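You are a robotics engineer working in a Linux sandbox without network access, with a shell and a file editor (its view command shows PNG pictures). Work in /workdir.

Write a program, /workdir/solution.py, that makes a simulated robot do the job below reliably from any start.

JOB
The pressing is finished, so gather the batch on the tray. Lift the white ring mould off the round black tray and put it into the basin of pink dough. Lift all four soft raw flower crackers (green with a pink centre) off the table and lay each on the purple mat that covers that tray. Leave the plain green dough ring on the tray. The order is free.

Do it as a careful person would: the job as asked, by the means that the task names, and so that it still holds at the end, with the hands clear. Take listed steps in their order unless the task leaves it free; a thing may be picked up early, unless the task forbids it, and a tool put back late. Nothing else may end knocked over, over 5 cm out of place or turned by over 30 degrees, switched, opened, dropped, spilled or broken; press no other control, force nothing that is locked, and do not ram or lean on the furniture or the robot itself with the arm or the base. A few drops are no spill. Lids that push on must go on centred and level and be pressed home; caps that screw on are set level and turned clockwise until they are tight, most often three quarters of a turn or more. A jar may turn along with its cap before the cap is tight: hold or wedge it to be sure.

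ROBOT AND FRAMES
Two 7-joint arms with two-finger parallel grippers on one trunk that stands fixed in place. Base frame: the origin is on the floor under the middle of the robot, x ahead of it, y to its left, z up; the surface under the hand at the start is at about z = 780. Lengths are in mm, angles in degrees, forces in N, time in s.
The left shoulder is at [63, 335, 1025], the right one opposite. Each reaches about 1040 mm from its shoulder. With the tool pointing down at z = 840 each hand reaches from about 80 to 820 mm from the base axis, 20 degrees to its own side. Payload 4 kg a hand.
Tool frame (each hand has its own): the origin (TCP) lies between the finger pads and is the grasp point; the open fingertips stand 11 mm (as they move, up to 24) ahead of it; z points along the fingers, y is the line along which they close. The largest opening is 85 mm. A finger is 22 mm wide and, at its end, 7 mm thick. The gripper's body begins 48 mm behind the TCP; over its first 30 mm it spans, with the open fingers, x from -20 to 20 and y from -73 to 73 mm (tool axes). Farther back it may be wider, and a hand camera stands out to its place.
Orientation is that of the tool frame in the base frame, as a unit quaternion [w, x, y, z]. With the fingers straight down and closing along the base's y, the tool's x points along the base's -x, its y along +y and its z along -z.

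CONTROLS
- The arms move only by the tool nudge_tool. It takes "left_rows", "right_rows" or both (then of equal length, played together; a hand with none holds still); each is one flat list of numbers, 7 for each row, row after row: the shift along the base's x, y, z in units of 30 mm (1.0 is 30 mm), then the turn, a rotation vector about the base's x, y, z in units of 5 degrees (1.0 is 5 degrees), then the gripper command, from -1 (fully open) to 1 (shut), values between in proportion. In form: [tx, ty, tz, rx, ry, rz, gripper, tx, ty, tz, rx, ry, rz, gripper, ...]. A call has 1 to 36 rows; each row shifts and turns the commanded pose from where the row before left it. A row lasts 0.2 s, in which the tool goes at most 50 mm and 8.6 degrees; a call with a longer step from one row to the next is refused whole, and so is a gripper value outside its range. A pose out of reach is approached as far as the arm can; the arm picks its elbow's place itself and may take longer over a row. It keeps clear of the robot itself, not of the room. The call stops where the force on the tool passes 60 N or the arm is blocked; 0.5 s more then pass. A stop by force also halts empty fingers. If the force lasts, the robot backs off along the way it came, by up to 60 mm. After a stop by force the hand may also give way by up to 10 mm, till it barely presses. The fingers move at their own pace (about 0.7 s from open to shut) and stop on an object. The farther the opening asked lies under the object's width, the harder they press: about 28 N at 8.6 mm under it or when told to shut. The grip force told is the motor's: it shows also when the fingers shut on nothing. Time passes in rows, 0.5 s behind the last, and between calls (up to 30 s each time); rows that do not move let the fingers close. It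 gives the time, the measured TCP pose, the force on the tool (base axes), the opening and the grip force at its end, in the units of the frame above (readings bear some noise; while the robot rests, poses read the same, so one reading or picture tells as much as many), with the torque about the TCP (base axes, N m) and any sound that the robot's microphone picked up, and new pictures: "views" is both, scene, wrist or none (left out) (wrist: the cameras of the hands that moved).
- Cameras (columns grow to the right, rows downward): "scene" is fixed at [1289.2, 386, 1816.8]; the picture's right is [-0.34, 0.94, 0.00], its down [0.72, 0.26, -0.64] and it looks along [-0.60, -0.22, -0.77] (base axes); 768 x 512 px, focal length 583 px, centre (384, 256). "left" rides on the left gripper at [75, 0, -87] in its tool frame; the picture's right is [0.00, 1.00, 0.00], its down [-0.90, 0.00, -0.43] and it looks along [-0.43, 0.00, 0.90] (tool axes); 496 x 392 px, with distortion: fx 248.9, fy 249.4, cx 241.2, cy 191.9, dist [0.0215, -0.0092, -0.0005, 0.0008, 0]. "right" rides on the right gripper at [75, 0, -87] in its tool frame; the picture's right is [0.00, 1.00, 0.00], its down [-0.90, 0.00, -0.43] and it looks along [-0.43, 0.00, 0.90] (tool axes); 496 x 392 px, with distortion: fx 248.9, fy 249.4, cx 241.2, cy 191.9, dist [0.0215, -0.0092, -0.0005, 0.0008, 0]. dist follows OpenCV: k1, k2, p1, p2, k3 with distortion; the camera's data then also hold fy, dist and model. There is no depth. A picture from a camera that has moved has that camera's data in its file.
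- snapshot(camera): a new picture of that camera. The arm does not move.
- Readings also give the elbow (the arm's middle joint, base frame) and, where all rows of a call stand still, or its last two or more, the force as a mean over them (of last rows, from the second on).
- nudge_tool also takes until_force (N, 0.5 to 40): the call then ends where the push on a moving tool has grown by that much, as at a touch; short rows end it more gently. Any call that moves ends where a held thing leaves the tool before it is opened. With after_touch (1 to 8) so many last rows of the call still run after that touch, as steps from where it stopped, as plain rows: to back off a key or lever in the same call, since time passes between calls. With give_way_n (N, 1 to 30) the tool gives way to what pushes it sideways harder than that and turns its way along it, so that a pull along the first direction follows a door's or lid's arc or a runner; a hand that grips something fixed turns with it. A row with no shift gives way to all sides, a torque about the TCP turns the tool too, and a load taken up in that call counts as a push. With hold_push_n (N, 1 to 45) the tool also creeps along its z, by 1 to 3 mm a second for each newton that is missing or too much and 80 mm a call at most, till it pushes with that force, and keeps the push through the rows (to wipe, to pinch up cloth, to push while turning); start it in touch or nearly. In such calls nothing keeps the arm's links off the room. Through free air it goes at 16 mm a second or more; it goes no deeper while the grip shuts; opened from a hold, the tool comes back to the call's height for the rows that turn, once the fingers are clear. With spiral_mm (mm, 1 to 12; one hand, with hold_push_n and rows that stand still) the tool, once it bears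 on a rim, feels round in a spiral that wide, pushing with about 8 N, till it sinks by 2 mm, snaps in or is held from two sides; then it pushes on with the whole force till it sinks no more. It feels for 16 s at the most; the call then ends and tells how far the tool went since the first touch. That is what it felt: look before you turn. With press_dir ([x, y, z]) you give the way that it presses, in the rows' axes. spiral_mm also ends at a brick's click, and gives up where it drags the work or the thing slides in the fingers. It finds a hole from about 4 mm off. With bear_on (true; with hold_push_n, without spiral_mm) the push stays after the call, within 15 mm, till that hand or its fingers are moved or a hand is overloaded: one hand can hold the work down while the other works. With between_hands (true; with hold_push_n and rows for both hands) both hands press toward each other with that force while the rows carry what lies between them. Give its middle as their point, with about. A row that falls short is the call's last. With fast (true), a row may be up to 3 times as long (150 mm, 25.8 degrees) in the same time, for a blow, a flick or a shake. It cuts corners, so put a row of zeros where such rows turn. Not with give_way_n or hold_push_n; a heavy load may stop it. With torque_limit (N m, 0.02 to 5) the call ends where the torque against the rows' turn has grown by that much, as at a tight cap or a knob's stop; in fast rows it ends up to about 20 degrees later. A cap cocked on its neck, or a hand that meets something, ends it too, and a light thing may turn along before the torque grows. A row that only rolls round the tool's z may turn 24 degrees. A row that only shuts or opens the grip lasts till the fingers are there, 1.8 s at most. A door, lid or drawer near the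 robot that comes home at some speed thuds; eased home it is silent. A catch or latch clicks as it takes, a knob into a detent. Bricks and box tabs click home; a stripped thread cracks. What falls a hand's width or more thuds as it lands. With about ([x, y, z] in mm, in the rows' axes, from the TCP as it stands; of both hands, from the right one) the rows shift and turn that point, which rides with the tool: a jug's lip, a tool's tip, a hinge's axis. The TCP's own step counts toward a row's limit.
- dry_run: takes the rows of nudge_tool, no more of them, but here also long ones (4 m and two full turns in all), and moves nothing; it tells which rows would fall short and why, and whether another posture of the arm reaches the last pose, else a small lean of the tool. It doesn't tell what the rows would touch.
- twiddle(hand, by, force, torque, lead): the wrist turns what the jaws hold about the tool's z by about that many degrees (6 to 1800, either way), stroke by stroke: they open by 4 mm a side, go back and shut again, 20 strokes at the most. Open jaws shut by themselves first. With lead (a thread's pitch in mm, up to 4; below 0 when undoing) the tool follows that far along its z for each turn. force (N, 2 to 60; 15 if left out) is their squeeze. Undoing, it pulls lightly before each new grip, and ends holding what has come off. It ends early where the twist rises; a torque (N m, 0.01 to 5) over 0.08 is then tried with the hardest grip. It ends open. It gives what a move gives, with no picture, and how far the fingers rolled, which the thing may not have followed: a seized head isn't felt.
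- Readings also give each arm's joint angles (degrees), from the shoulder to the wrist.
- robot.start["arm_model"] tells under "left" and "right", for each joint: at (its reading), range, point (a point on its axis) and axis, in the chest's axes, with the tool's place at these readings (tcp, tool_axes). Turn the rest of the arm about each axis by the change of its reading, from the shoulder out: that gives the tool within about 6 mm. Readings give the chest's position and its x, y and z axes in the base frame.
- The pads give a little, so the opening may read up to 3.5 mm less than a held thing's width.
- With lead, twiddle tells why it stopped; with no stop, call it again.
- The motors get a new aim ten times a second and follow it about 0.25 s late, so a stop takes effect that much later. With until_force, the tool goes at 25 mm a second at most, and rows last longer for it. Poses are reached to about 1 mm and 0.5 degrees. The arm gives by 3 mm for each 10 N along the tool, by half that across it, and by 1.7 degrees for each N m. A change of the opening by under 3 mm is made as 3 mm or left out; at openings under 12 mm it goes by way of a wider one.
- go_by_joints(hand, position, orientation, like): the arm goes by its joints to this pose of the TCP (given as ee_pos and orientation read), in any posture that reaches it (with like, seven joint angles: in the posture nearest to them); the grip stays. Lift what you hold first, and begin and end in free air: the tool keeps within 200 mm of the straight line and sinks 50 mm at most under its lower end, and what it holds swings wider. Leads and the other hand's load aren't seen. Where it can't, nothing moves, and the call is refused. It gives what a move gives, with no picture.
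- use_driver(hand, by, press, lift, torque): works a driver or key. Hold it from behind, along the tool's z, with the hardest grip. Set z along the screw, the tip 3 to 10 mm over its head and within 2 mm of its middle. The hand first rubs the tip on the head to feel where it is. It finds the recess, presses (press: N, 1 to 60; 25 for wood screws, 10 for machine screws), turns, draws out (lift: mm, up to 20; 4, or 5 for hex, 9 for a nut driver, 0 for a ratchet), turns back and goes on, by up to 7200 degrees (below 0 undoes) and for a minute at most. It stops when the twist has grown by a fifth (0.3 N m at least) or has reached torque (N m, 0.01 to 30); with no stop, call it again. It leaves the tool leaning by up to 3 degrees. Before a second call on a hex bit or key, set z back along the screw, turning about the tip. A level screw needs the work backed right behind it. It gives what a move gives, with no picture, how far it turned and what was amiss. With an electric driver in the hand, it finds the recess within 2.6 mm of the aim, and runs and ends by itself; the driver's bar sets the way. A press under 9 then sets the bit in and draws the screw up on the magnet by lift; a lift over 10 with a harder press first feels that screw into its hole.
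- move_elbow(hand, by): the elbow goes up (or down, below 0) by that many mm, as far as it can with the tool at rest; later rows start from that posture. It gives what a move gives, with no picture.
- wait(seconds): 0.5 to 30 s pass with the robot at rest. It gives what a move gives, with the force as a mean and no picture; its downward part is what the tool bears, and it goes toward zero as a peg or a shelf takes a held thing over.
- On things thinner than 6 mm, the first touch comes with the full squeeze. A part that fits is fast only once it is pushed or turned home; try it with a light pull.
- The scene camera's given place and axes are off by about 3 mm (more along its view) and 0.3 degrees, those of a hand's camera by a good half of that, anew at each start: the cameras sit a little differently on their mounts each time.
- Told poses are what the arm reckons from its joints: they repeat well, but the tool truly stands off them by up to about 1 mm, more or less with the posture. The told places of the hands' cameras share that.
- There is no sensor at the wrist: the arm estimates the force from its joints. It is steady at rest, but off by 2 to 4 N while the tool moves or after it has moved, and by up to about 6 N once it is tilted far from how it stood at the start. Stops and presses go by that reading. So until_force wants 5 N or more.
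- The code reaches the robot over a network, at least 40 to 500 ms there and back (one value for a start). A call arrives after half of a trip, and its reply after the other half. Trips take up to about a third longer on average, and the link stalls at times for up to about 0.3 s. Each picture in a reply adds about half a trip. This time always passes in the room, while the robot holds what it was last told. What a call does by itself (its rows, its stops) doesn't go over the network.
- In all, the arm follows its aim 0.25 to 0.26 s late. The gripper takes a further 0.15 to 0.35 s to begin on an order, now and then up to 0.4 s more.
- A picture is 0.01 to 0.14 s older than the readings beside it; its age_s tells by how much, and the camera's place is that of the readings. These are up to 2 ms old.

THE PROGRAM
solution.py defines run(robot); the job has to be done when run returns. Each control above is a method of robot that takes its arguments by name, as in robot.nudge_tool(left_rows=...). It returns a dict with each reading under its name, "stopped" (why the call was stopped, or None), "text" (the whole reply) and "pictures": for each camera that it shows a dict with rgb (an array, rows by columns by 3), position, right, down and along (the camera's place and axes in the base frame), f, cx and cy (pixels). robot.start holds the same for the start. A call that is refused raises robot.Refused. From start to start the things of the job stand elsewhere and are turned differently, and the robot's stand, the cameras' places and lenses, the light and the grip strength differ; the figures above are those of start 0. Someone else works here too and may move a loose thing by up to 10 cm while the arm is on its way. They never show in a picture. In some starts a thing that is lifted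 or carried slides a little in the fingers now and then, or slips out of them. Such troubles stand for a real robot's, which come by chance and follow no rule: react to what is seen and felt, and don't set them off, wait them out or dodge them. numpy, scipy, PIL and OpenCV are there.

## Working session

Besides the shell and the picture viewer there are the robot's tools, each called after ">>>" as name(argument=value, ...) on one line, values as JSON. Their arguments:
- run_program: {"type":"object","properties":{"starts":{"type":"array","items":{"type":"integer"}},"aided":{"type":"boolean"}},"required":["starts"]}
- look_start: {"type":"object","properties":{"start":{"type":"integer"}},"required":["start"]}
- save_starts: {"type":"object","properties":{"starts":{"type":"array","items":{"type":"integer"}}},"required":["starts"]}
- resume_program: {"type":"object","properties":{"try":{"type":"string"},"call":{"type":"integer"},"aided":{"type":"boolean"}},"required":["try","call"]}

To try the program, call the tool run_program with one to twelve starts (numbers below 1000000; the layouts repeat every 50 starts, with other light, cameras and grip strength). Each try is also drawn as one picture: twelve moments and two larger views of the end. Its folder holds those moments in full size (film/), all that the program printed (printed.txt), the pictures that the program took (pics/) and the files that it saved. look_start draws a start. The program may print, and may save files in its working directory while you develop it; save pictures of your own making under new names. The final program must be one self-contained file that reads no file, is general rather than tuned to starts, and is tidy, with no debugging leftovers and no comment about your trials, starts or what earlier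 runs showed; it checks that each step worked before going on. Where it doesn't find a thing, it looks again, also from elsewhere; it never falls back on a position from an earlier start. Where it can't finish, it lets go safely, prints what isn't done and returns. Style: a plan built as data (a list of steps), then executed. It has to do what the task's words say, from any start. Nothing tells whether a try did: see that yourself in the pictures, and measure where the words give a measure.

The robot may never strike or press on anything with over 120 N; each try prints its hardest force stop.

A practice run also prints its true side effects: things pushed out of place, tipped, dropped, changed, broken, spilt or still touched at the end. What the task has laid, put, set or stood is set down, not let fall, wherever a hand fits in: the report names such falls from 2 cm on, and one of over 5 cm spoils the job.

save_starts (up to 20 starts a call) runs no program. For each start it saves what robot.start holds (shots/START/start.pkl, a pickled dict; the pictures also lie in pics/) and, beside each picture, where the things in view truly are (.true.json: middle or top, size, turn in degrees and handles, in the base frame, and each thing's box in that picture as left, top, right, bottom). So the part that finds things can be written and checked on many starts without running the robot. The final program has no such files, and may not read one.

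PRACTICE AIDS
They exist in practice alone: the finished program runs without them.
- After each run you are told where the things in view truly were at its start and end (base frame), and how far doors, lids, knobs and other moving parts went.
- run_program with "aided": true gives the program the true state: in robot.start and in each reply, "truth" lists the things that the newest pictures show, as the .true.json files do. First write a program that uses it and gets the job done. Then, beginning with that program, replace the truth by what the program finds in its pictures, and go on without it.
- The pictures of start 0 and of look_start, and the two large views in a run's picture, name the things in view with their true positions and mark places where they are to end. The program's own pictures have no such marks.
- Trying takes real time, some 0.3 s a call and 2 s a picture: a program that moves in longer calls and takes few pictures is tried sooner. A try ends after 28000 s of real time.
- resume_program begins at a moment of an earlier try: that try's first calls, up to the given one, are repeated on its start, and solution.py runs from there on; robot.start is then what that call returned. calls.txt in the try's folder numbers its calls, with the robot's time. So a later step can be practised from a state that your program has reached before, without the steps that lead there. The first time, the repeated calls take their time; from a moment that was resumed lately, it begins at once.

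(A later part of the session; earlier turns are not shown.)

View /workdir/v/scenes6.png

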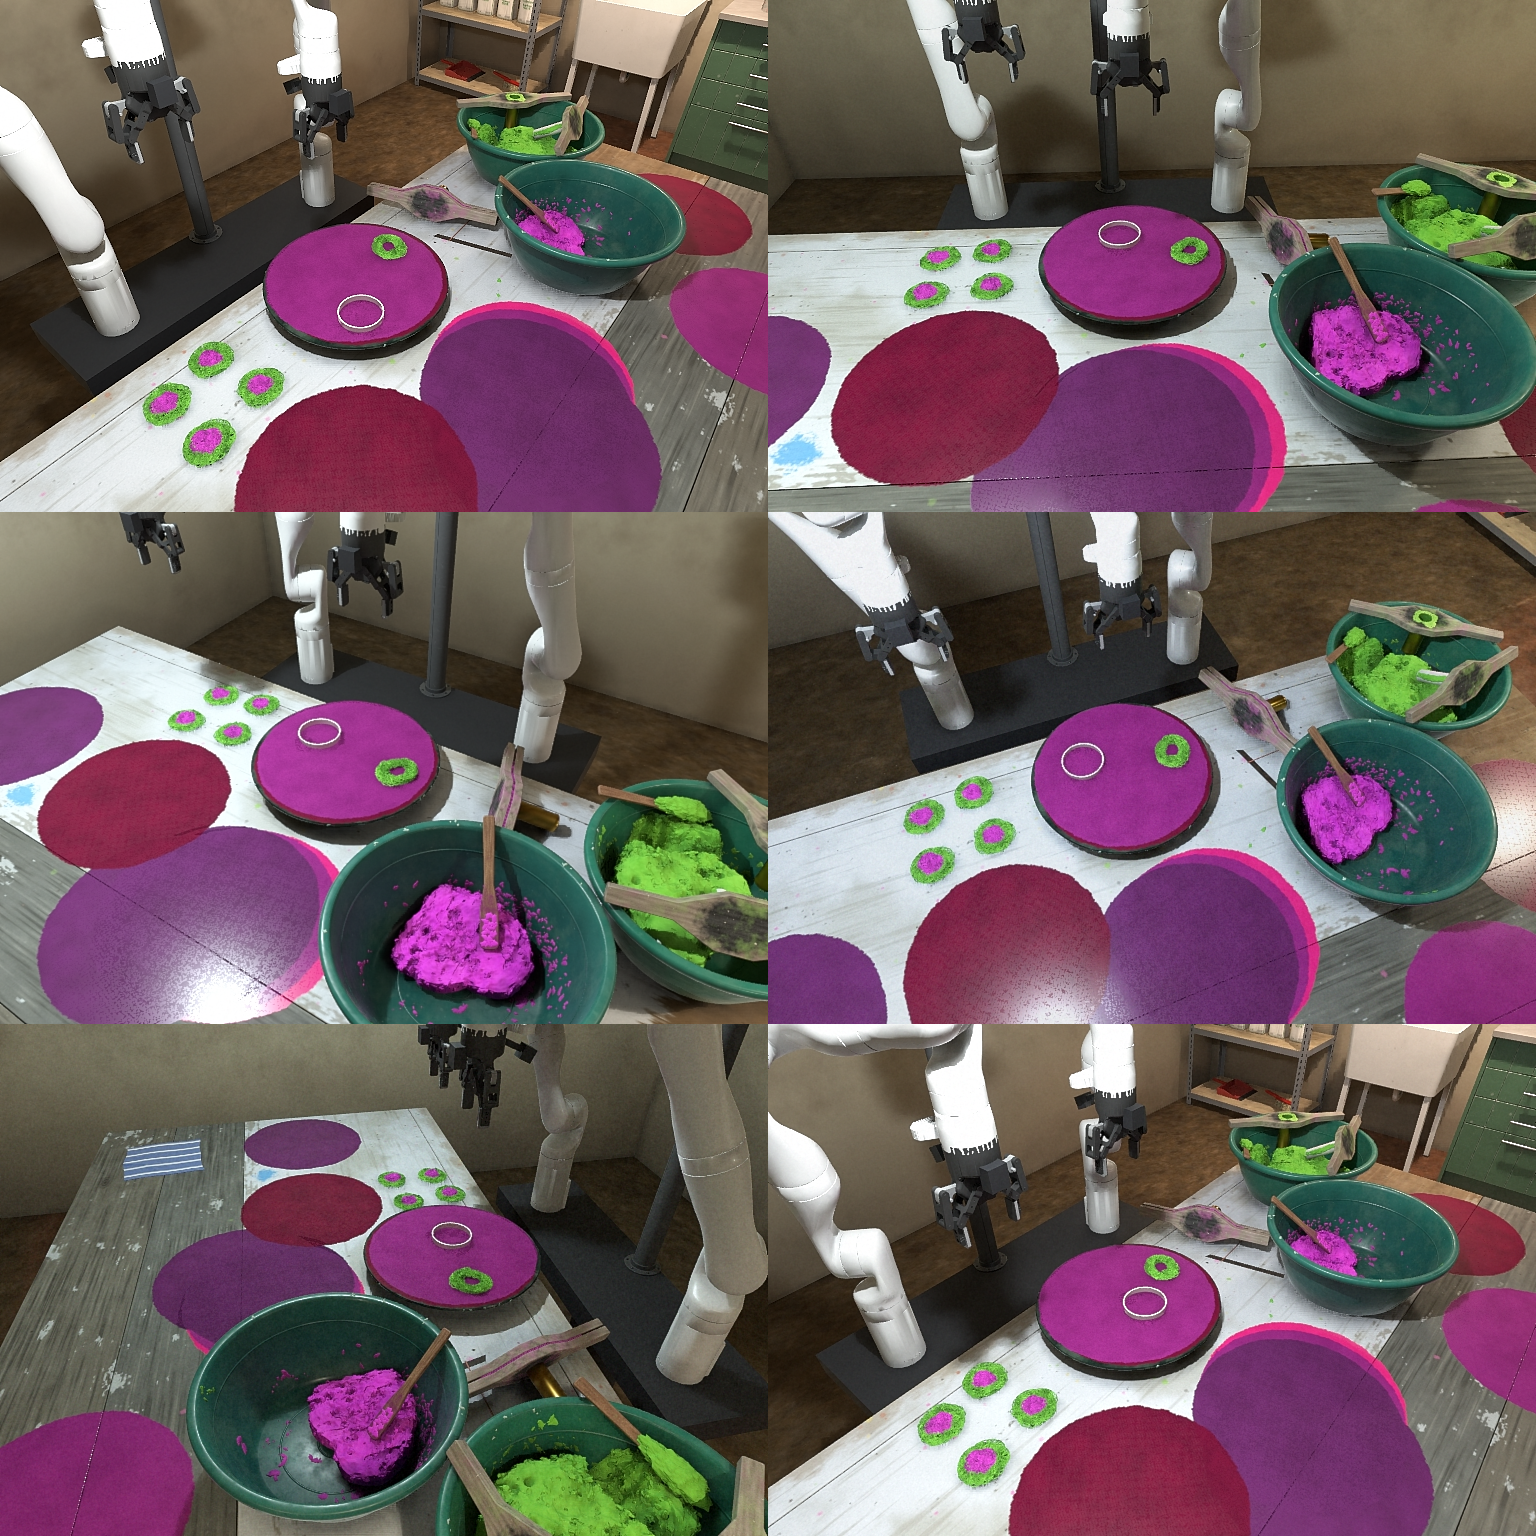

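```bash
cd /workdir; python3 -c "
from PIL import Image
W=Image.new('RGB',(496*4,392*4))
for i in range(8):
    for j,c in enumerate(['right','left']):
        W.paste(Image.open(f'shots/{i+2}/pics/000_{c}.png'),((i%2*2+j)*496,(i//2)*392))
W.save('v/hands.png')
im=Image.open('shots/6/pics/000_scene.png').crop((120,200,480,490)).resize((1440,1160),Image.LANCZOS); im.save('v/z.png')
"; cat shots/0/pics/000_right.true.json
```

```text
{"time_s": 0.0, "things": [{"name": "ring mould", "centre": [484.0, 21.0, 842.0], "size": [98.0, 96.0, 18.0], "yaw": 107.0, "tilt": 0, "foot_top_z": [833.0, 851.0], "box": [437, 146, 501, 202]}, {"name": "pink dough basin", "centre": [784.0, 450.0, 863.0], "size": [428.0, 428.0, 166.0], "yaw": -90.0, "tilt": 0, "foot_top_z": [780.0, 946.0]}, {"name": "raw flower cracker", "centre": [352.0, -335.0, 784.0], "corners": [[382.0, -355.0, 781.0], [375.0, -297.0, 781.0], [313.0, -319.0, 785.0], [321.0, -360.0, 782.0]], "top_z": 792.0, "box": [239, 57, 292, 114]}, {"name": "round tray top", "top": [449.0, 8.0, 832.0], "size": [260.0, 260.0], "yaw": -90.0}, {"name": "raw flower cracker", "centre": [361.0, -449.0, 784.0], "corners": [[403.0, -430.0, 785.0], [359.0, -411.0, 784.0], [330.0, -452.0, 784.0], [382.0, -491.0, 784.0]], "top_z": 793.0, "box": [170, 72, 225, 129]}, {"name": "raw flower cracker", "centre": [485.0, -306.0, 785.0], "corners": [[520.0, -301.0, 781.0], [480.0, -270.0, 784.0], [440.0, -308.0, 784.0], [479.0, -350.0, 784.0]], "top_z": 792.0, "box": [249, 138, 298, 181]}, {"name": "raw flower cracker", "centre": [500.0, -449.0, 784.0], "corners": [[531.0, -480.0, 784.0], [527.0, -420.0, 784.0], [464.0, -430.0, 781.0], [472.0, -482.0, 784.0]], "top_z": 793.0, "box": [178, 149, 226, 191]}, {"name": "net mat", "centre": [439.0, 2.0, 835.0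], "corners": [[636.0, -16.0, 835.0], [458.0, 198.0, 835.0], [247.0, 39.0, 835.0], [403.0, -191.0, 835.0]], "top_z": 836.0, "own_corners": [[301.0, 143.0, 835.0], [301.0, -135.0, 835.0], [561.0, -152.0, 835.0], [578.0, 141.0, 835.0]], "lies_open": 1.0, "box": [344, 4, 501, 243]}, {"name": "net mat", "centre": [448.0, 8.0, 834.0], "corners": [[645.0, 30.0, 834.0], [426.0, 205.0, 834.0], [251.0, -14.0, 834.0], [470.0, -190.0, 834.0]], "top_z": 834.0, "own_corners": [[318.0, 157.0, 834.0], [296.0, -124.0, 834.0], [578.0, -142.0, 834.0], [583.0, 154.0, 834.0]], "lies_open": 1.0, "box": [345, 21, 501, 248]}, {"name": "net mat", "centre": [453.0, 12.0, 833.0], "corners": [[619.0, -105.0, 833.0], [585.0, 166.0, 833.0], [297.0, 145.0, 833.0], [320.0, -144.0, 833.0]], "top_z": 833.0, "own_corners": [[311.0, 158.0, 833.0], [320.0, -144.0, 833.0], [595.0, -134.0, 833.0], [585.0, 166.0, 833.0]], "lies_open": 1.0, "box": [344, 164, 501, 252]}, {"name": "green dough ring", "centre": [436.0, 141.0, 839.0], "corners": [[476.0, 115.0, 839.0], [455.0, 175.0, 837.0], [402.0, 151.0, 840.0], [430.0, 97.0, 837.0]], "top_z": 845.0}, {"name": "round footed tray", "centre": [449.0, 8.0, 806.0], "size": [419.0, 419.0, 52.0], "yaw": -90.0, "tilt": 0, "foot_top_z": [780.0, 832.0], "box": [337, 1, 501, 252]}]}
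```

View /workdir/v/hands.png

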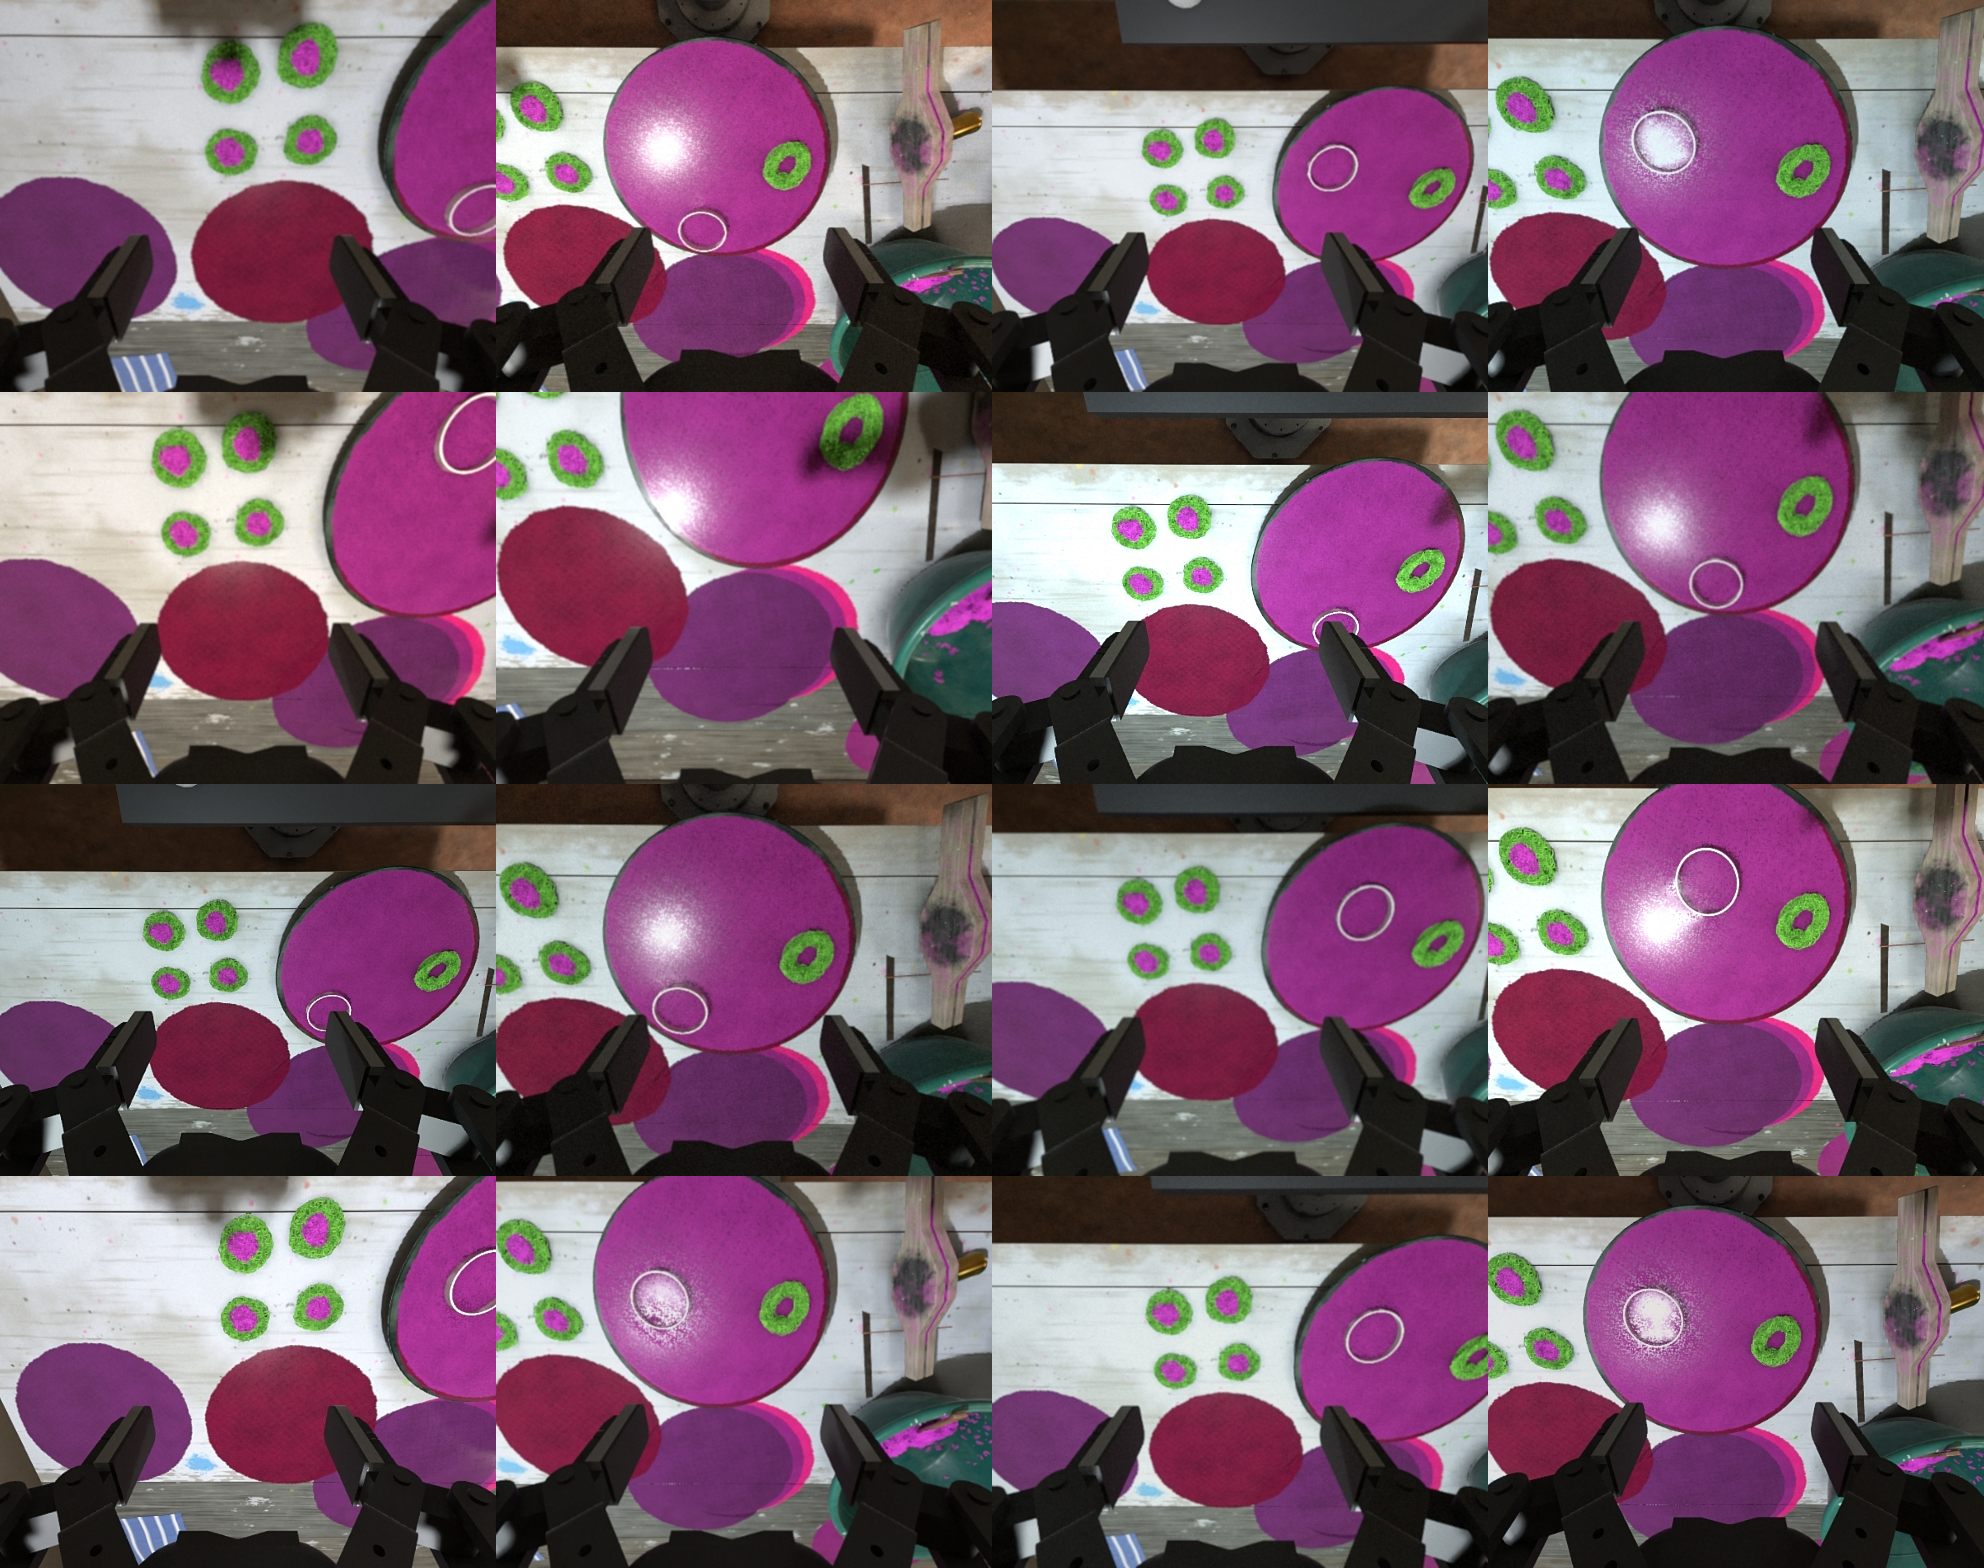

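View /workdir/v/z.png

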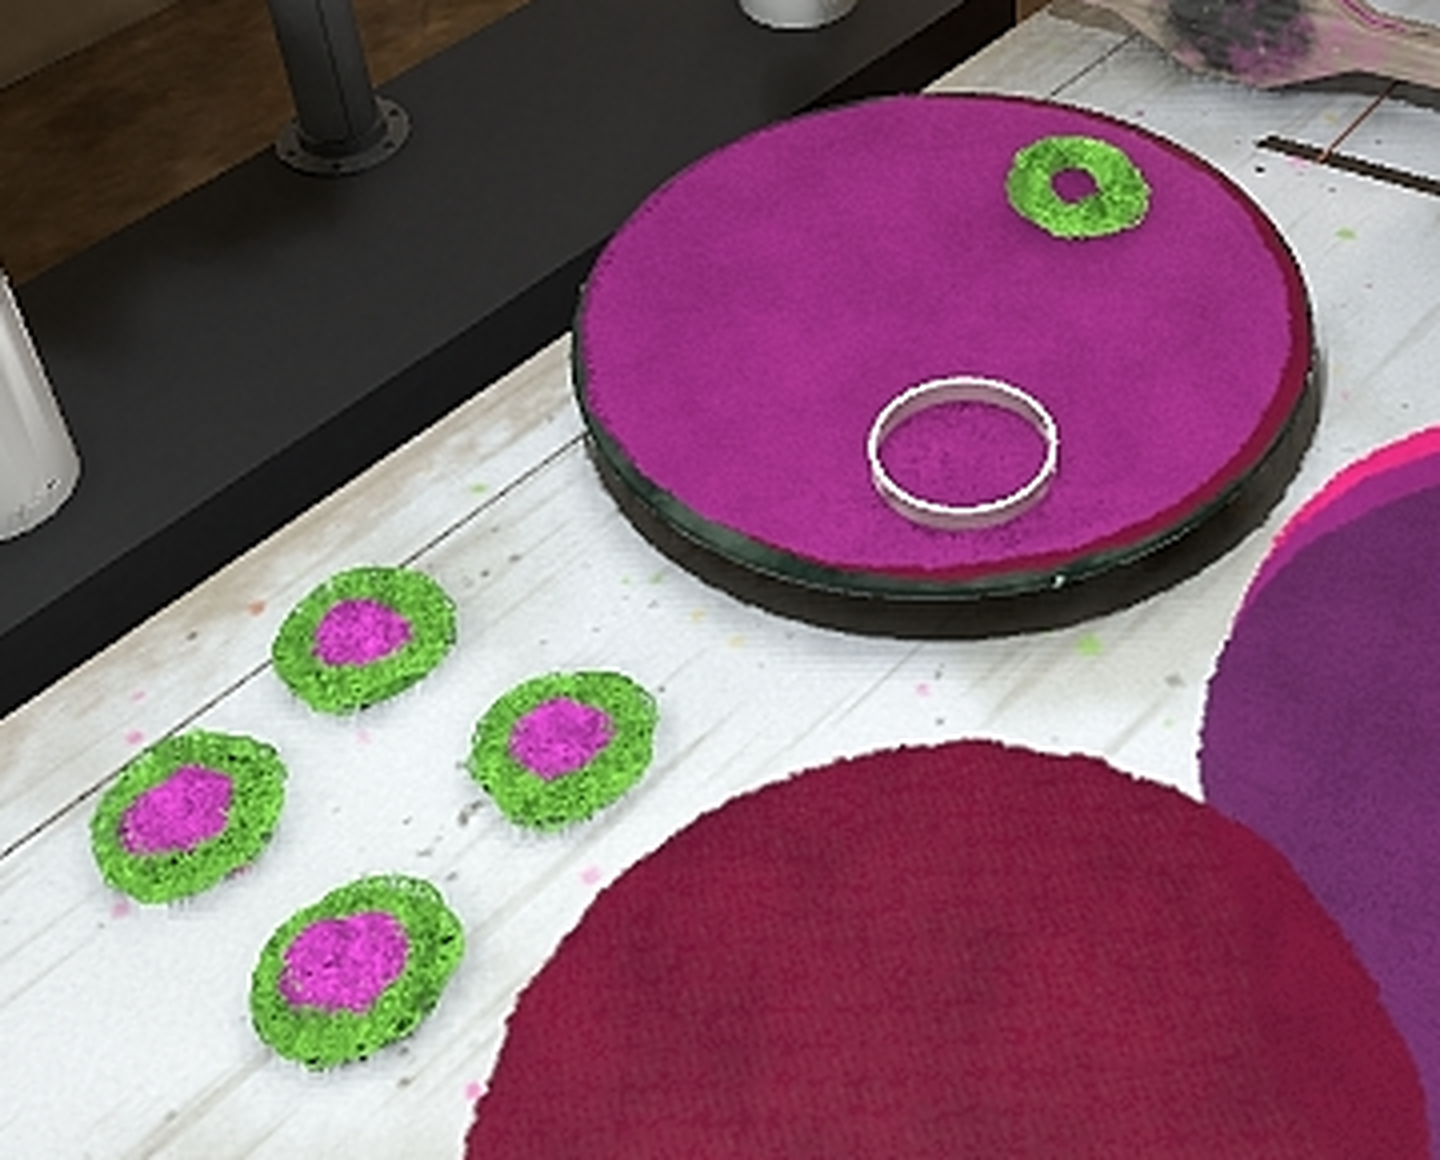

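```bash
cd /workdir; mkdir -p dev; cat > dev/lib0.py <<'EOF'
import numpy as np, cv2, pickle
from scipy.spatial.transform import Rotation as Rot
DOWN = Rot.from_quat([0, 1, 0, 0])
def quat(q): return Rot.from_quat([q[1], q[2], q[3], q[0]])
def down(yaw=0., tilt=(0,0,0)):
    return Rot.from_rotvec(np.radians(tilt)) * Rot.from_euler('z', yaw, degrees=True) * DOWN
def tip(w): return 11 + np.sqrt(57.15**2 - (37.1-(85-w)/2)**2) - 43.47
class R:
    def __init__(s, robot):
        s.r = robot; s.last = robot.start
        s.w = {h: robot.start[h+'_width'] for h in ('left','right')}
    def pos(s,h): return np.array(s.last[h+'_ee_pos'])
    def rot(s,h): return quat(s.last[h+'_orientation'])
    def rows(s,h,p=None,q=None,w=None,step=40,astep=7.5,n=None):
        d = np.zeros(3) if p is None else np.array(p,float)-s.pos(h)
        a = np.zeros(3) if q is None else np.degrees((q*s.rot(h).inv()).as_rotvec())
        if n is None: n = max(1,int(np.ceil(max(np.linalg.norm(d)/step,np.linalg.norm(a)/astep))))
        if w is not None: s.w[h]=w
        g = float(np.clip(1-2*s.w[h]/85,-1,1))
        return [float(x) for x in list(d/n/30)+list(a/n/5)+[g]]*n
    def go(s,h,p=None,q=None,w=None,step=40,astep=7.5,n=None,tag='',**k):
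        rows=s.rows(h,p,q,w,step,astep,n)
        return s.raw(h,rows,tag,**k)
    def raw(s,h,rows,tag='',**k):
        s.last = s.r.nudge_tool(**{h+'_rows':rows},**k)
        s.show(h,tag)
        return s.last
    def show(s,h,tag=''):
        l=s.last
        print(tag,'t',l['time_s'],'pos',l[h+'_ee_pos'],'q',l[h+'_orientation'],'F',l[h+'_wrist_force'],'w',l[h+'_width'],'gf',l[h+'_gripper_force'],'stop',l['stopped'])
    def things(s,name):
        return [t for t in s.last.get('truth',[]) if t['name']==name]
EOF
cat > dev/e1.py <<'EOF'
def run(robot):
    s=R(robot)
    print(type(robot.start.get('truth')), str(robot.start.get('truth'))[:300])
    s.go('right',[485,-306,900],down(0),views='wrist')
    print(s.last['text'])
    s.go('right',[500,-306,830],down(0),views='wrist')
    s.go('right',[425,-306,830],down(0,(0,-30,0)),views='wrist')
    s.go('right',[485,-306,900],down(0),views='none')
    s.go('right',[420,-380,900],down(0),views='none')
    s.go('right',[420,-380,830],down(0),w=85)
    for w in (85,70,55,40,20,0):
        s.go('right',w=w,n=5)
        s.go('right',[420,-380,780],step=3,until_force=6,tag='touch %d'%w,views='wrist' if w in(85,0) else 'none')
        s.last=robot.wait(seconds=0.5); s.show('right','wait')
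        s.go('right',[420,-380,815])
    s.go('right',[400,-380,1100],w=85)
    s.go('left',[484,21,950],down(0),views='wrist')
    s.go('left',[600,300,1150],down(0),views='wrist')
    s.go('left',[750,430,1100],down(0),views='both')
    s.go('left',[800,450,1050],down(0,(0,-15,0)),views='both')
    print(s.last['text'])
EOF
cat dev/lib0.py dev/e1.py > solution.py
```

```text
(no output)
```

>>> run_program(starts=[0], aided=true)

```text
start 0: the program ran to its end; ended at 71 s after 35 calls; force stops 0; side effects: none; picture: runs/003_start0/film.png
truly, at the start (base frame, mm): ring mould middle [484.0, 21.0, 842.0], turned 107.0 degrees; pink dough basin middle [784.0, 450.0, 863.0], turned -90.0 degrees; raw flower cracker middle [352.0, -335.0, 784.0]; round tray top top [449.0, 8.0, 832.0], turned -90.0 degrees; raw flower cracker middle [361.0, -449.0, 784.0]; raw flower cracker middle [485.0, -306.0, 785.0]; raw flower cracker middle [500.0, -449.0, 784.0]; net mat middle [439.0, 2.0, 835.0], its own corners [[301.0, 143.0, 835.0], [301.0, -135.0, 835.0], [561.0, -152.0, 835.0], [578.0, 141.0, 835.0]], 100% lying open; net mat middle [448.0, 8.0, 834.0], its own corners [[318.0, 157.0, 834.0], [296.0, -124.0, 834.0], [578.0, -142.0, 834.0], [583.0, 154.0, 834.0]], 100% lying open; net mat middle [453.0, 12.0, 833.0], its own corners [[311.0, 158.0, 833.0], [320.0, -144.0, 833.0], [595.0, -134.0, 833.0], [585.0, 166.0, 833.0]], 100% lying open; green dough ring middle [436.0, 141.0, 839.0]; round footed tray middle [449.0, 8.0, 806.0], turned -90.0 degrees
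truly, at the end (base frame, mm): ring mould middle [484.0, 21.0, 842.0], turned 107.0 degrees; pink dough basin middle [784.0, 450.0, 863.0], turned -90.0 degrees; raw flower cracker middle [352.0, -335.0, 784.0]; round tray top top [449.0, 8.0, 832.0], turned -90.0 degrees; raw flower cracker middle [361.0, -449.0, 784.0]; raw flower cracker middle [485.0, -306.0, 785.0]; raw flower cracker middle [500.0, -449.0, 784.0]; pink dough paddle middle [652.0, 437.0, 893.0], turned 29.0 degrees; pink dough middle [724.0, 434.0, 806.0]; packing strap offcut middle [562.0, 336.0, 780.0], its own corners [[465.0, 319.0, 780.0], [459.0, 302.0, 780.0], [664.0, 355.0, 780.0], [660.0, 369.0, 780.0]], 100% lying open; pink dough plunger middle [392.0, 409.0, 815.0], turned 16.0 degrees; pink dough press middle [388.0, 422.0, 813.0], turned 16.0 degrees; green dough plunger middle [548.0, 779.0, 935.0], turned 103.0 degrees
 -0.003, 1.0, -0.002] F [0.8, 0.4, 2.7] w 20.4 gf 0.0 stop stopped in row 6 (right hand): the force on the tool changed by as much as was asked; the commanded pose now lies on the row's line, as far along as the tool got
wait t 48.5 pos [419.8, -380.0, 804.0] q [0.001, -0.003, 1.0, -0.002] F [0.7, 0.3, 2.0] w 19.9 gf 0.1 stop None
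 t 49.6 pos [419.6, -379.7, 814.7] q [0.002, -0.003, 1.0, -0.002] F [0.4, 1.7, 1.3] w 20.4 gf 0.1 stop None
 t 52.0 pos [419.6, -379.7, 815.3] q [0.001, -0.003, 1.0, -0.002] F [0.7, 1.2, 1.2] w 0.0 gf 20.8 stop None
touch 0 t 54.1 pos [420.4, -379.6, 804.1] q [0.001, -0.003, 1.0, -0.002] F [1.4, 0.5, 1.6] w 0.0 gf 20.5 stop stopped in row 6 (right hand): the force on the tool changed by as much as was asked; the commanded pose now lies on the row's line, as far along as the tool got
wait t 55.7 pos [420.4, -379.6, 804.1] q [0.001, -0.003, 1.0, -0.002] F [1.3, 0.1, 1.2] w 0.0 gf 20.5 stop None
 t 56.8 pos [419.9, -380.0, 814.7] q [0.002, -0.003, 1.0, -0.002] F [0.7, 0.9, 0.5] w 0.0 gf 21.3 stop None
 t 59.3 pos [399.8, -380.3, 1100.2] q [0.003, -0.002, 1.0, -0.002] F [1.1, 1.8, -0.7] w 84.8 gf 0.1 stop None
 t 61.5 pos [484.0, 20.6, 950.6] q [0.0, 0.0, 1.0, 0.0] F [-2.7, 0.7, 2.0] w 85.3 gf 0.0 stop None
 t 64.7 pos [599.7, 300.2, 1148.8] q [0.0, 0.0, 1.0, -0.001] F [-1.7, 0.3, -0.6] w 85.3 gf 0.0 stop None
 t 67.1 pos [661.5, 354.1, 1128.4] q [0.003, 0.0, 1.0, -0.001] F [-2.2, -0.7, 2.0] w 85.3 gf 0.1 stop None
 t 70.5 pos [715.0, 392.2, 1095.2] q [0.057, -0.001, 0.998, 0.0] F [-2.2, 0.1, -0.6] w 85.3 gf 0.2 stop None
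time_s: 70.5
left_ee_pos: [715.0, 392.2, 1095.2]
left_orientation: [0.057, -0.001, 0.998, 0.0]
left_wrist_force: [-2.2, 0.1, -0.6]
left_ft_torque: [0.09, -0.42, 0.08]
left_width: 85.3
left_gripper_force: 0.2
left_joint angles: [-10.9, 61.4, -107.2, 13.7, 99.9, 115.3, 175.7]
left_elbow: [416.9, 413.0, 1232.0]
left hand out of reach, approached as far as the arm can: row 3 (row 3: joint 6, 7 at its end (1 is at the shoulder); short by 38.0 mm and 3.0 degrees)
right_ee_pos: [399.5, -380.4, 1100.7]
right_orientation: [0.001, -0.003, 1.0, -0.002]
right_wrist_force: [0.4, 0.6, 0.6]
right_ft_torque: [-0.19, 0.07, 0.07]
right_width: 84.8
right_gripper_force: 0.0
right_joint angles: [63.8, 17.0, 94.5, 94.0, -16.8, 87.3, -148.0]
right_elbow: [128.2, -220.0, 1424.9]
left joints allow a turn about the tool's z of: [0.0, -350.0]
chest position: [-0.0, -0.0, 1025.0]
chest axes: [[1.0, 0.0, 0.0], [0.0, 1.0, 0.0], [0.0, 0.0, 1.0]]
```

```bash
cd /workdir; cut -c1-230 runs/003_start0/printed.txt | head -70; ls runs/003_start0 runs/003_start0/pics; cat > dev/mont.py <<'EOF'
import sys
from PIL import Image, ImageDraw
def mont(files,out,cols=3,scale=1.0):
    ims=[Image.open(f).convert('RGB') for f in files]
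    ims=[i.resize((int(i.width*scale),int(i.height*scale)),Image.LANCZOS) for i in ims]
    w=max(i.width for i in ims);h=max(i.height for i in ims)
    W=Image.new('RGB',(w*cols,h*((len(ims)+cols-1)//cols)))
    for k,i in enumerate(ims):
        ImageDraw.Draw(i).text((4,4),'/'.join(files[k].split('/')[-3::2]),fill=(255,255,0))
        W.paste(i,((k%cols)*w,(k//cols)*h))
    W.save(out)
if __name__=='__main__': mont(sys.argv[4:],sys.argv[1],int(sys.argv[2]),float(sys.argv[3]))
EOF
python3 dev/mont.py v/a.png 3 1.2 $(ls runs/003_start0/pics/*_{left,right}.png | grep -v 000_ | sort)
```

```text
<class 'list'> [{'name': 'ring mould', 'centre': [484.0, 21.0, 842.0], 'size': [98.0, 96.0, 18.0], 'yaw': 107.0, 'tilt': 0, 'foot_top_z': [833.0, 851.0]}, {'name': 'pink dough basin', 'centre': [784.0, 450.0, 863.0], 'size': [428.
 t 2.4 pos [485.0, -307.2, 899.7] q [-0.002, 0.001, 1.0, -0.001] F [1.2, 0.6, 1.5] w 85.3 gf 0.1 stop None
time_s: 2.4
left_ee_pos: [456.9, 48.8, 1172.1]
left_orientation: [0.0, 0.0, 1.0, 0.0]
left_wrist_force: [-0.1, 0.3, 0.2]
left_ft_torque: [-0.07, 0.02, -0.06]
left_width: 85.3
left_gripper_force: 0.0
left_joint angles: [29.4, 26.2, -11.6, 49.9, 5.2, 104.4, 141.4]
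left_elbow: [223.1, 243.9, 1403.2]
right_ee_pos: [485.0, -307.2, 899.7]
right_orientation: [-0.002, 0.001, 1.0, -0.001]
right_wrist_force: [1.2, 0.6, 1.5]
right_ft_torque: [-0.17, 0.05, -0.05]
right_width: 85.3
right_gripper_force: 0.1
right_joint angles: [47.7, 42.5, 73.3, 104.7, -44.0, 68.1, -139.9]
right_elbow: [261.9, -123.0, 1330.9]
right joints allow a turn about the tool's z of: [50.0, -360.0]
chest position: [-0.0, -0.0, 1025.0]
chest axes: [[1.0, 0.0, 0.0], [0.0, 1.0, 0.0], [0.0, 0.0, 1.0]]
 t 3.9 pos [499.7, -304.7, 829.6] q [0.001, 0.001, 1.0, 0.001] F [1.4, 0.8, 2.4] w 85.3 gf 0.1 stop None
 t 6.3 pos [434.6, -306.4, 830.3] q [0.229, -0.002, 0.974, -0.003] F [2.0, 0.9, 1.3] w 85.3 gf 0.1 stop None
 t 9.0 pos [485.0, -306.4, 899.9] q [-0.001, 0.002, 1.0, 0.001] F [1.4, 1.4, 1.6] w 85.3 gf 0.2 stop None
 t 10.5 pos [420.0, -379.1, 899.7] q [0.0, 0.002, 1.0, 0.004] F [1.4, 1.2, 0.5] w 85.3 gf 0.0 stop None
 t 11.9 pos [419.2, -379.8, 830.0] q [0.0, -0.003, 1.0, -0.002] F [0.6, 1.0, 1.7] w 85.3 gf 0.1 stop None
 t 13.8 pos [419.3, -380.0, 829.9] q [0.001, -0.003, 1.0, -0.002] F [0.6, 0.9, 1.9] w 85.3 gf 0.0 stop None
touch 85 t 17.9 pos [420.0, -379.7, 791.0] q [0.0, -0.003, 1.0, -0.002] F [0.8, 0.9, 3.2] w 85.3 gf 0.1 stop stopped in row 16 (right hand): the force on the tool changed by as much as was asked; the commanded pose now lies on the
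wait t 19.6 pos [420.0, -379.6, 791.0] q [0.001, -0.003, 1.0, -0.002] F [0.9, 1.0, 2.8] w 85.3 gf 0.4 stop None
 t 20.7 pos [419.3, -380.2, 814.9] q [0.001, -0.003, 1.0, -0.002] F [1.4, 0.2, 1.4] w 85.3 gf 0.1 stop None
 t 23.2 pos [419.3, -380.1, 815.0] q [0.001, -0.003, 1.0, -0.002] F [1.4, 0.4, 1.3] w 70.3 gf 0.1 stop None
touch 70 t 25.8 pos [421.0, -380.5, 796.1] q [0.0, -0.003, 1.0, -0.001] F [2.1, 1.0, 3.5] w 70.3 gf 0.5 stop stopped in row 8 (right hand): the force on the tool changed by as much as was asked; the commanded pose now lies on the 
wait t 27.2 pos [421.0, -380.5, 796.2] q [0.001, -0.003, 1.0, -0.002] F [2.0, 1.2, 3.1] w 70.3 gf 0.5 stop None
 t 28.4 pos [419.0, -379.6, 815.1] q [0.002, -0.003, 1.0, -0.002] F [0.1, 1.2, 1.7] w 70.3 gf 0.0 stop None
 t 30.7 pos [419.0, -379.7, 814.7] q [0.001, -0.003, 1.0, -0.002] F [0.0, 1.1, 1.8] w 55.2 gf 0.1 stop None
touch 55 t 33.1 pos [419.9, -380.2, 799.8] q [0.001, -0.003, 1.0, -0.002] F [1.1, 1.1, 2.5] w 55.2 gf 0.0 stop stopped in row 7 (right hand): the force on the tool changed by as much as was asked; the commanded pose now lies on th
wait t 34.5 pos [419.9, -380.1, 799.8] q [0.001, -0.003, 1.0, -0.002] F [1.0, 0.8, 2.1] w 55.2 gf 0.1 stop None
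 t 35.6 pos [420.1, -379.8, 815.1] q [0.002, -0.003, 1.0, -0.002] F [0.9, 0.7, 0.6] w 55.2 gf 0.1 stop None
 t 38.0 pos [420.0, -379.9, 814.8] q [0.001, -0.003, 1.0, -0.002] F [0.8, 0.5, 0.6] w 40.3 gf 0.2 stop None
touch 40 t 40.1 pos [420.7, -380.0, 802.6] q [0.001, -0.003, 1.0, -0.002] F [0.9, 0.7, 2.5] w 39.9 gf 0.0 stop stopped in row 6 (right hand): the force on the tool changed by as much as was asked; the commanded pose now lies on th
wait t 41.5 pos [420.7, -379.9, 802.6] q [0.001, -0.003, 1.0, -0.002] F [1.0, 0.7, 2.1] w 39.9 gf 0.0 stop None
 t 42.7 pos [419.3, -379.5, 814.9] q [0.002, -0.003, 1.0, -0.002] F [1.2, 0.4, 1.0] w 40.3 gf 0.1 stop None
 t 45.0 pos [419.4, -379.5, 814.6] q [0.001, -0.003, 1.0, -0.002] F [1.2, 0.3, 1.1] w 20.4 gf 0.1 stop None
touch 20 t 47.1 pos [419.8, -380.0, 804.0] q [0.001, -0.003, 1.0, -0.002] F [0.8, 0.4, 2.7] w 20.4 gf 0.0 stop stopped in row 6 (right hand): the force on the tool changed by as much as was asked; the commanded pose now lies on th
wait t 48.5 pos [419.8, -380.0, 804.0] q [0.001, -0.003, 1.0, -0.002] F [0.7, 0.3, 2.0] w 19.9 gf 0.1 stop None
 t 49.6 pos [419.6, -379.7, 814.7] q [0.002, -0.003, 1.0, -0.002] F [0.4, 1.7, 1.3] w 20.4 gf 0.1 stop None
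 t 52.0 pos [419.6, -379.7, 815.3] q [0.001, -0.003, 1.0, -0.002] F [0.7, 1.2, 1.2] w 0.0 gf 20.8 stop None
touch 0 t 54.1 pos [420.4, -379.6, 804.1] q [0.001, -0.003, 1.0, -0.002] F [1.4, 0.5, 1.6] w 0.0 gf 20.5 stop stopped in row 6 (right hand): the force on the tool changed by as much as was asked; the commanded pose now lies on the
wait t 55.7 pos [420.4, -379.6, 804.1] q [0.001, -0.003, 1.0, -0.002] F [1.3, 0.1, 1.2] w 0.0 gf 20.5 stop None
 t 56.8 pos [419.9, -380.0, 814.7] q [0.002, -0.003, 1.0, -0.002] F [0.7, 0.9, 0.5] w 0.0 gf 21.3 stop None
 t 59.3 pos [399.8, -380.3, 1100.2] q [0.003, -0.002, 1.0, -0.002] F [1.1, 1.8, -0.7] w 84.8 gf 0.1 stop None
 t 61.5 pos [484.0, 20.6, 950.6] q [0.0, 0.0, 1.0, 0.0] F [-2.7, 0.7, 2.0] w 85.3 gf 0.0 stop None
 t 64.7 pos [599.7, 300.2, 1148.8] q [0.0, 0.0, 1.0, -0.001] F [-1.7, 0.3, -0.6] w 85.3 gf 0.0 stop None
 t 67.1 pos [661.5, 354.1, 1128.4] q [0.003, 0.0, 1.0, -0.001] F [-2.2, -0.7, 2.0] w 85.3 gf 0.1 stop None
 t 70.5 pos [715.0, 392.2, 1095.2] q [0.057, -0.001, 0.998, 0.0] F [-2.2, 0.1, -0.6] w 85.3 gf 0.2 stop None
time_s: 70.5
left_ee_pos: [715.0, 392.2, 1095.2]
left_orientation: [0.057, -0.001, 0.998, 0.0]
left_wrist_force: [-2.2, 0.1, -0.6]
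left_ft_torque: [0.09, -0.42, 0.08]
left_width: 85.3
left_gripper_force: 0.2
left_joint angles: [-10.9, 61.4, -107.2, 13.7, 99.9, 115.3, 175.7]
left_elbow: [416.9, 413.0, 1232.0]
left hand out of reach, approached as far as the arm can: row 3 (row 3: joint 6, 7 at its end (1 is at the shoulder); short by 38.0 mm and 3.0 degrees)
right_ee_pos: [399.5, -380.4, 1100.7]
right_orientation: [0.001, -0.003, 1.0, -0.002]
right_wrist_force: [0.4, 0.6, 0.6]
right_ft_torque: [-0.19, 0.07, 0.07]
runs/003_start0:
calls.txt
film
film.png
pics
printed.txt
solution.py

runs/003_start0/pics:
000_left.json
000_left.png
000_right.json
000_right.png
000_scene.json
000_scene.png
001_right.json
001_right.png
002_right.json
002_right.png
003_right.json
003_right.png
010_right.json
010_right.png
036_right.json
036_right.png
042_left.json
042_left.png
043_left.json
043_left.png
045_left.json
045_left.png
045_scene.json
045_scene.png
046_left.json
046_left.png
046_scene.json
046_scene.png
```

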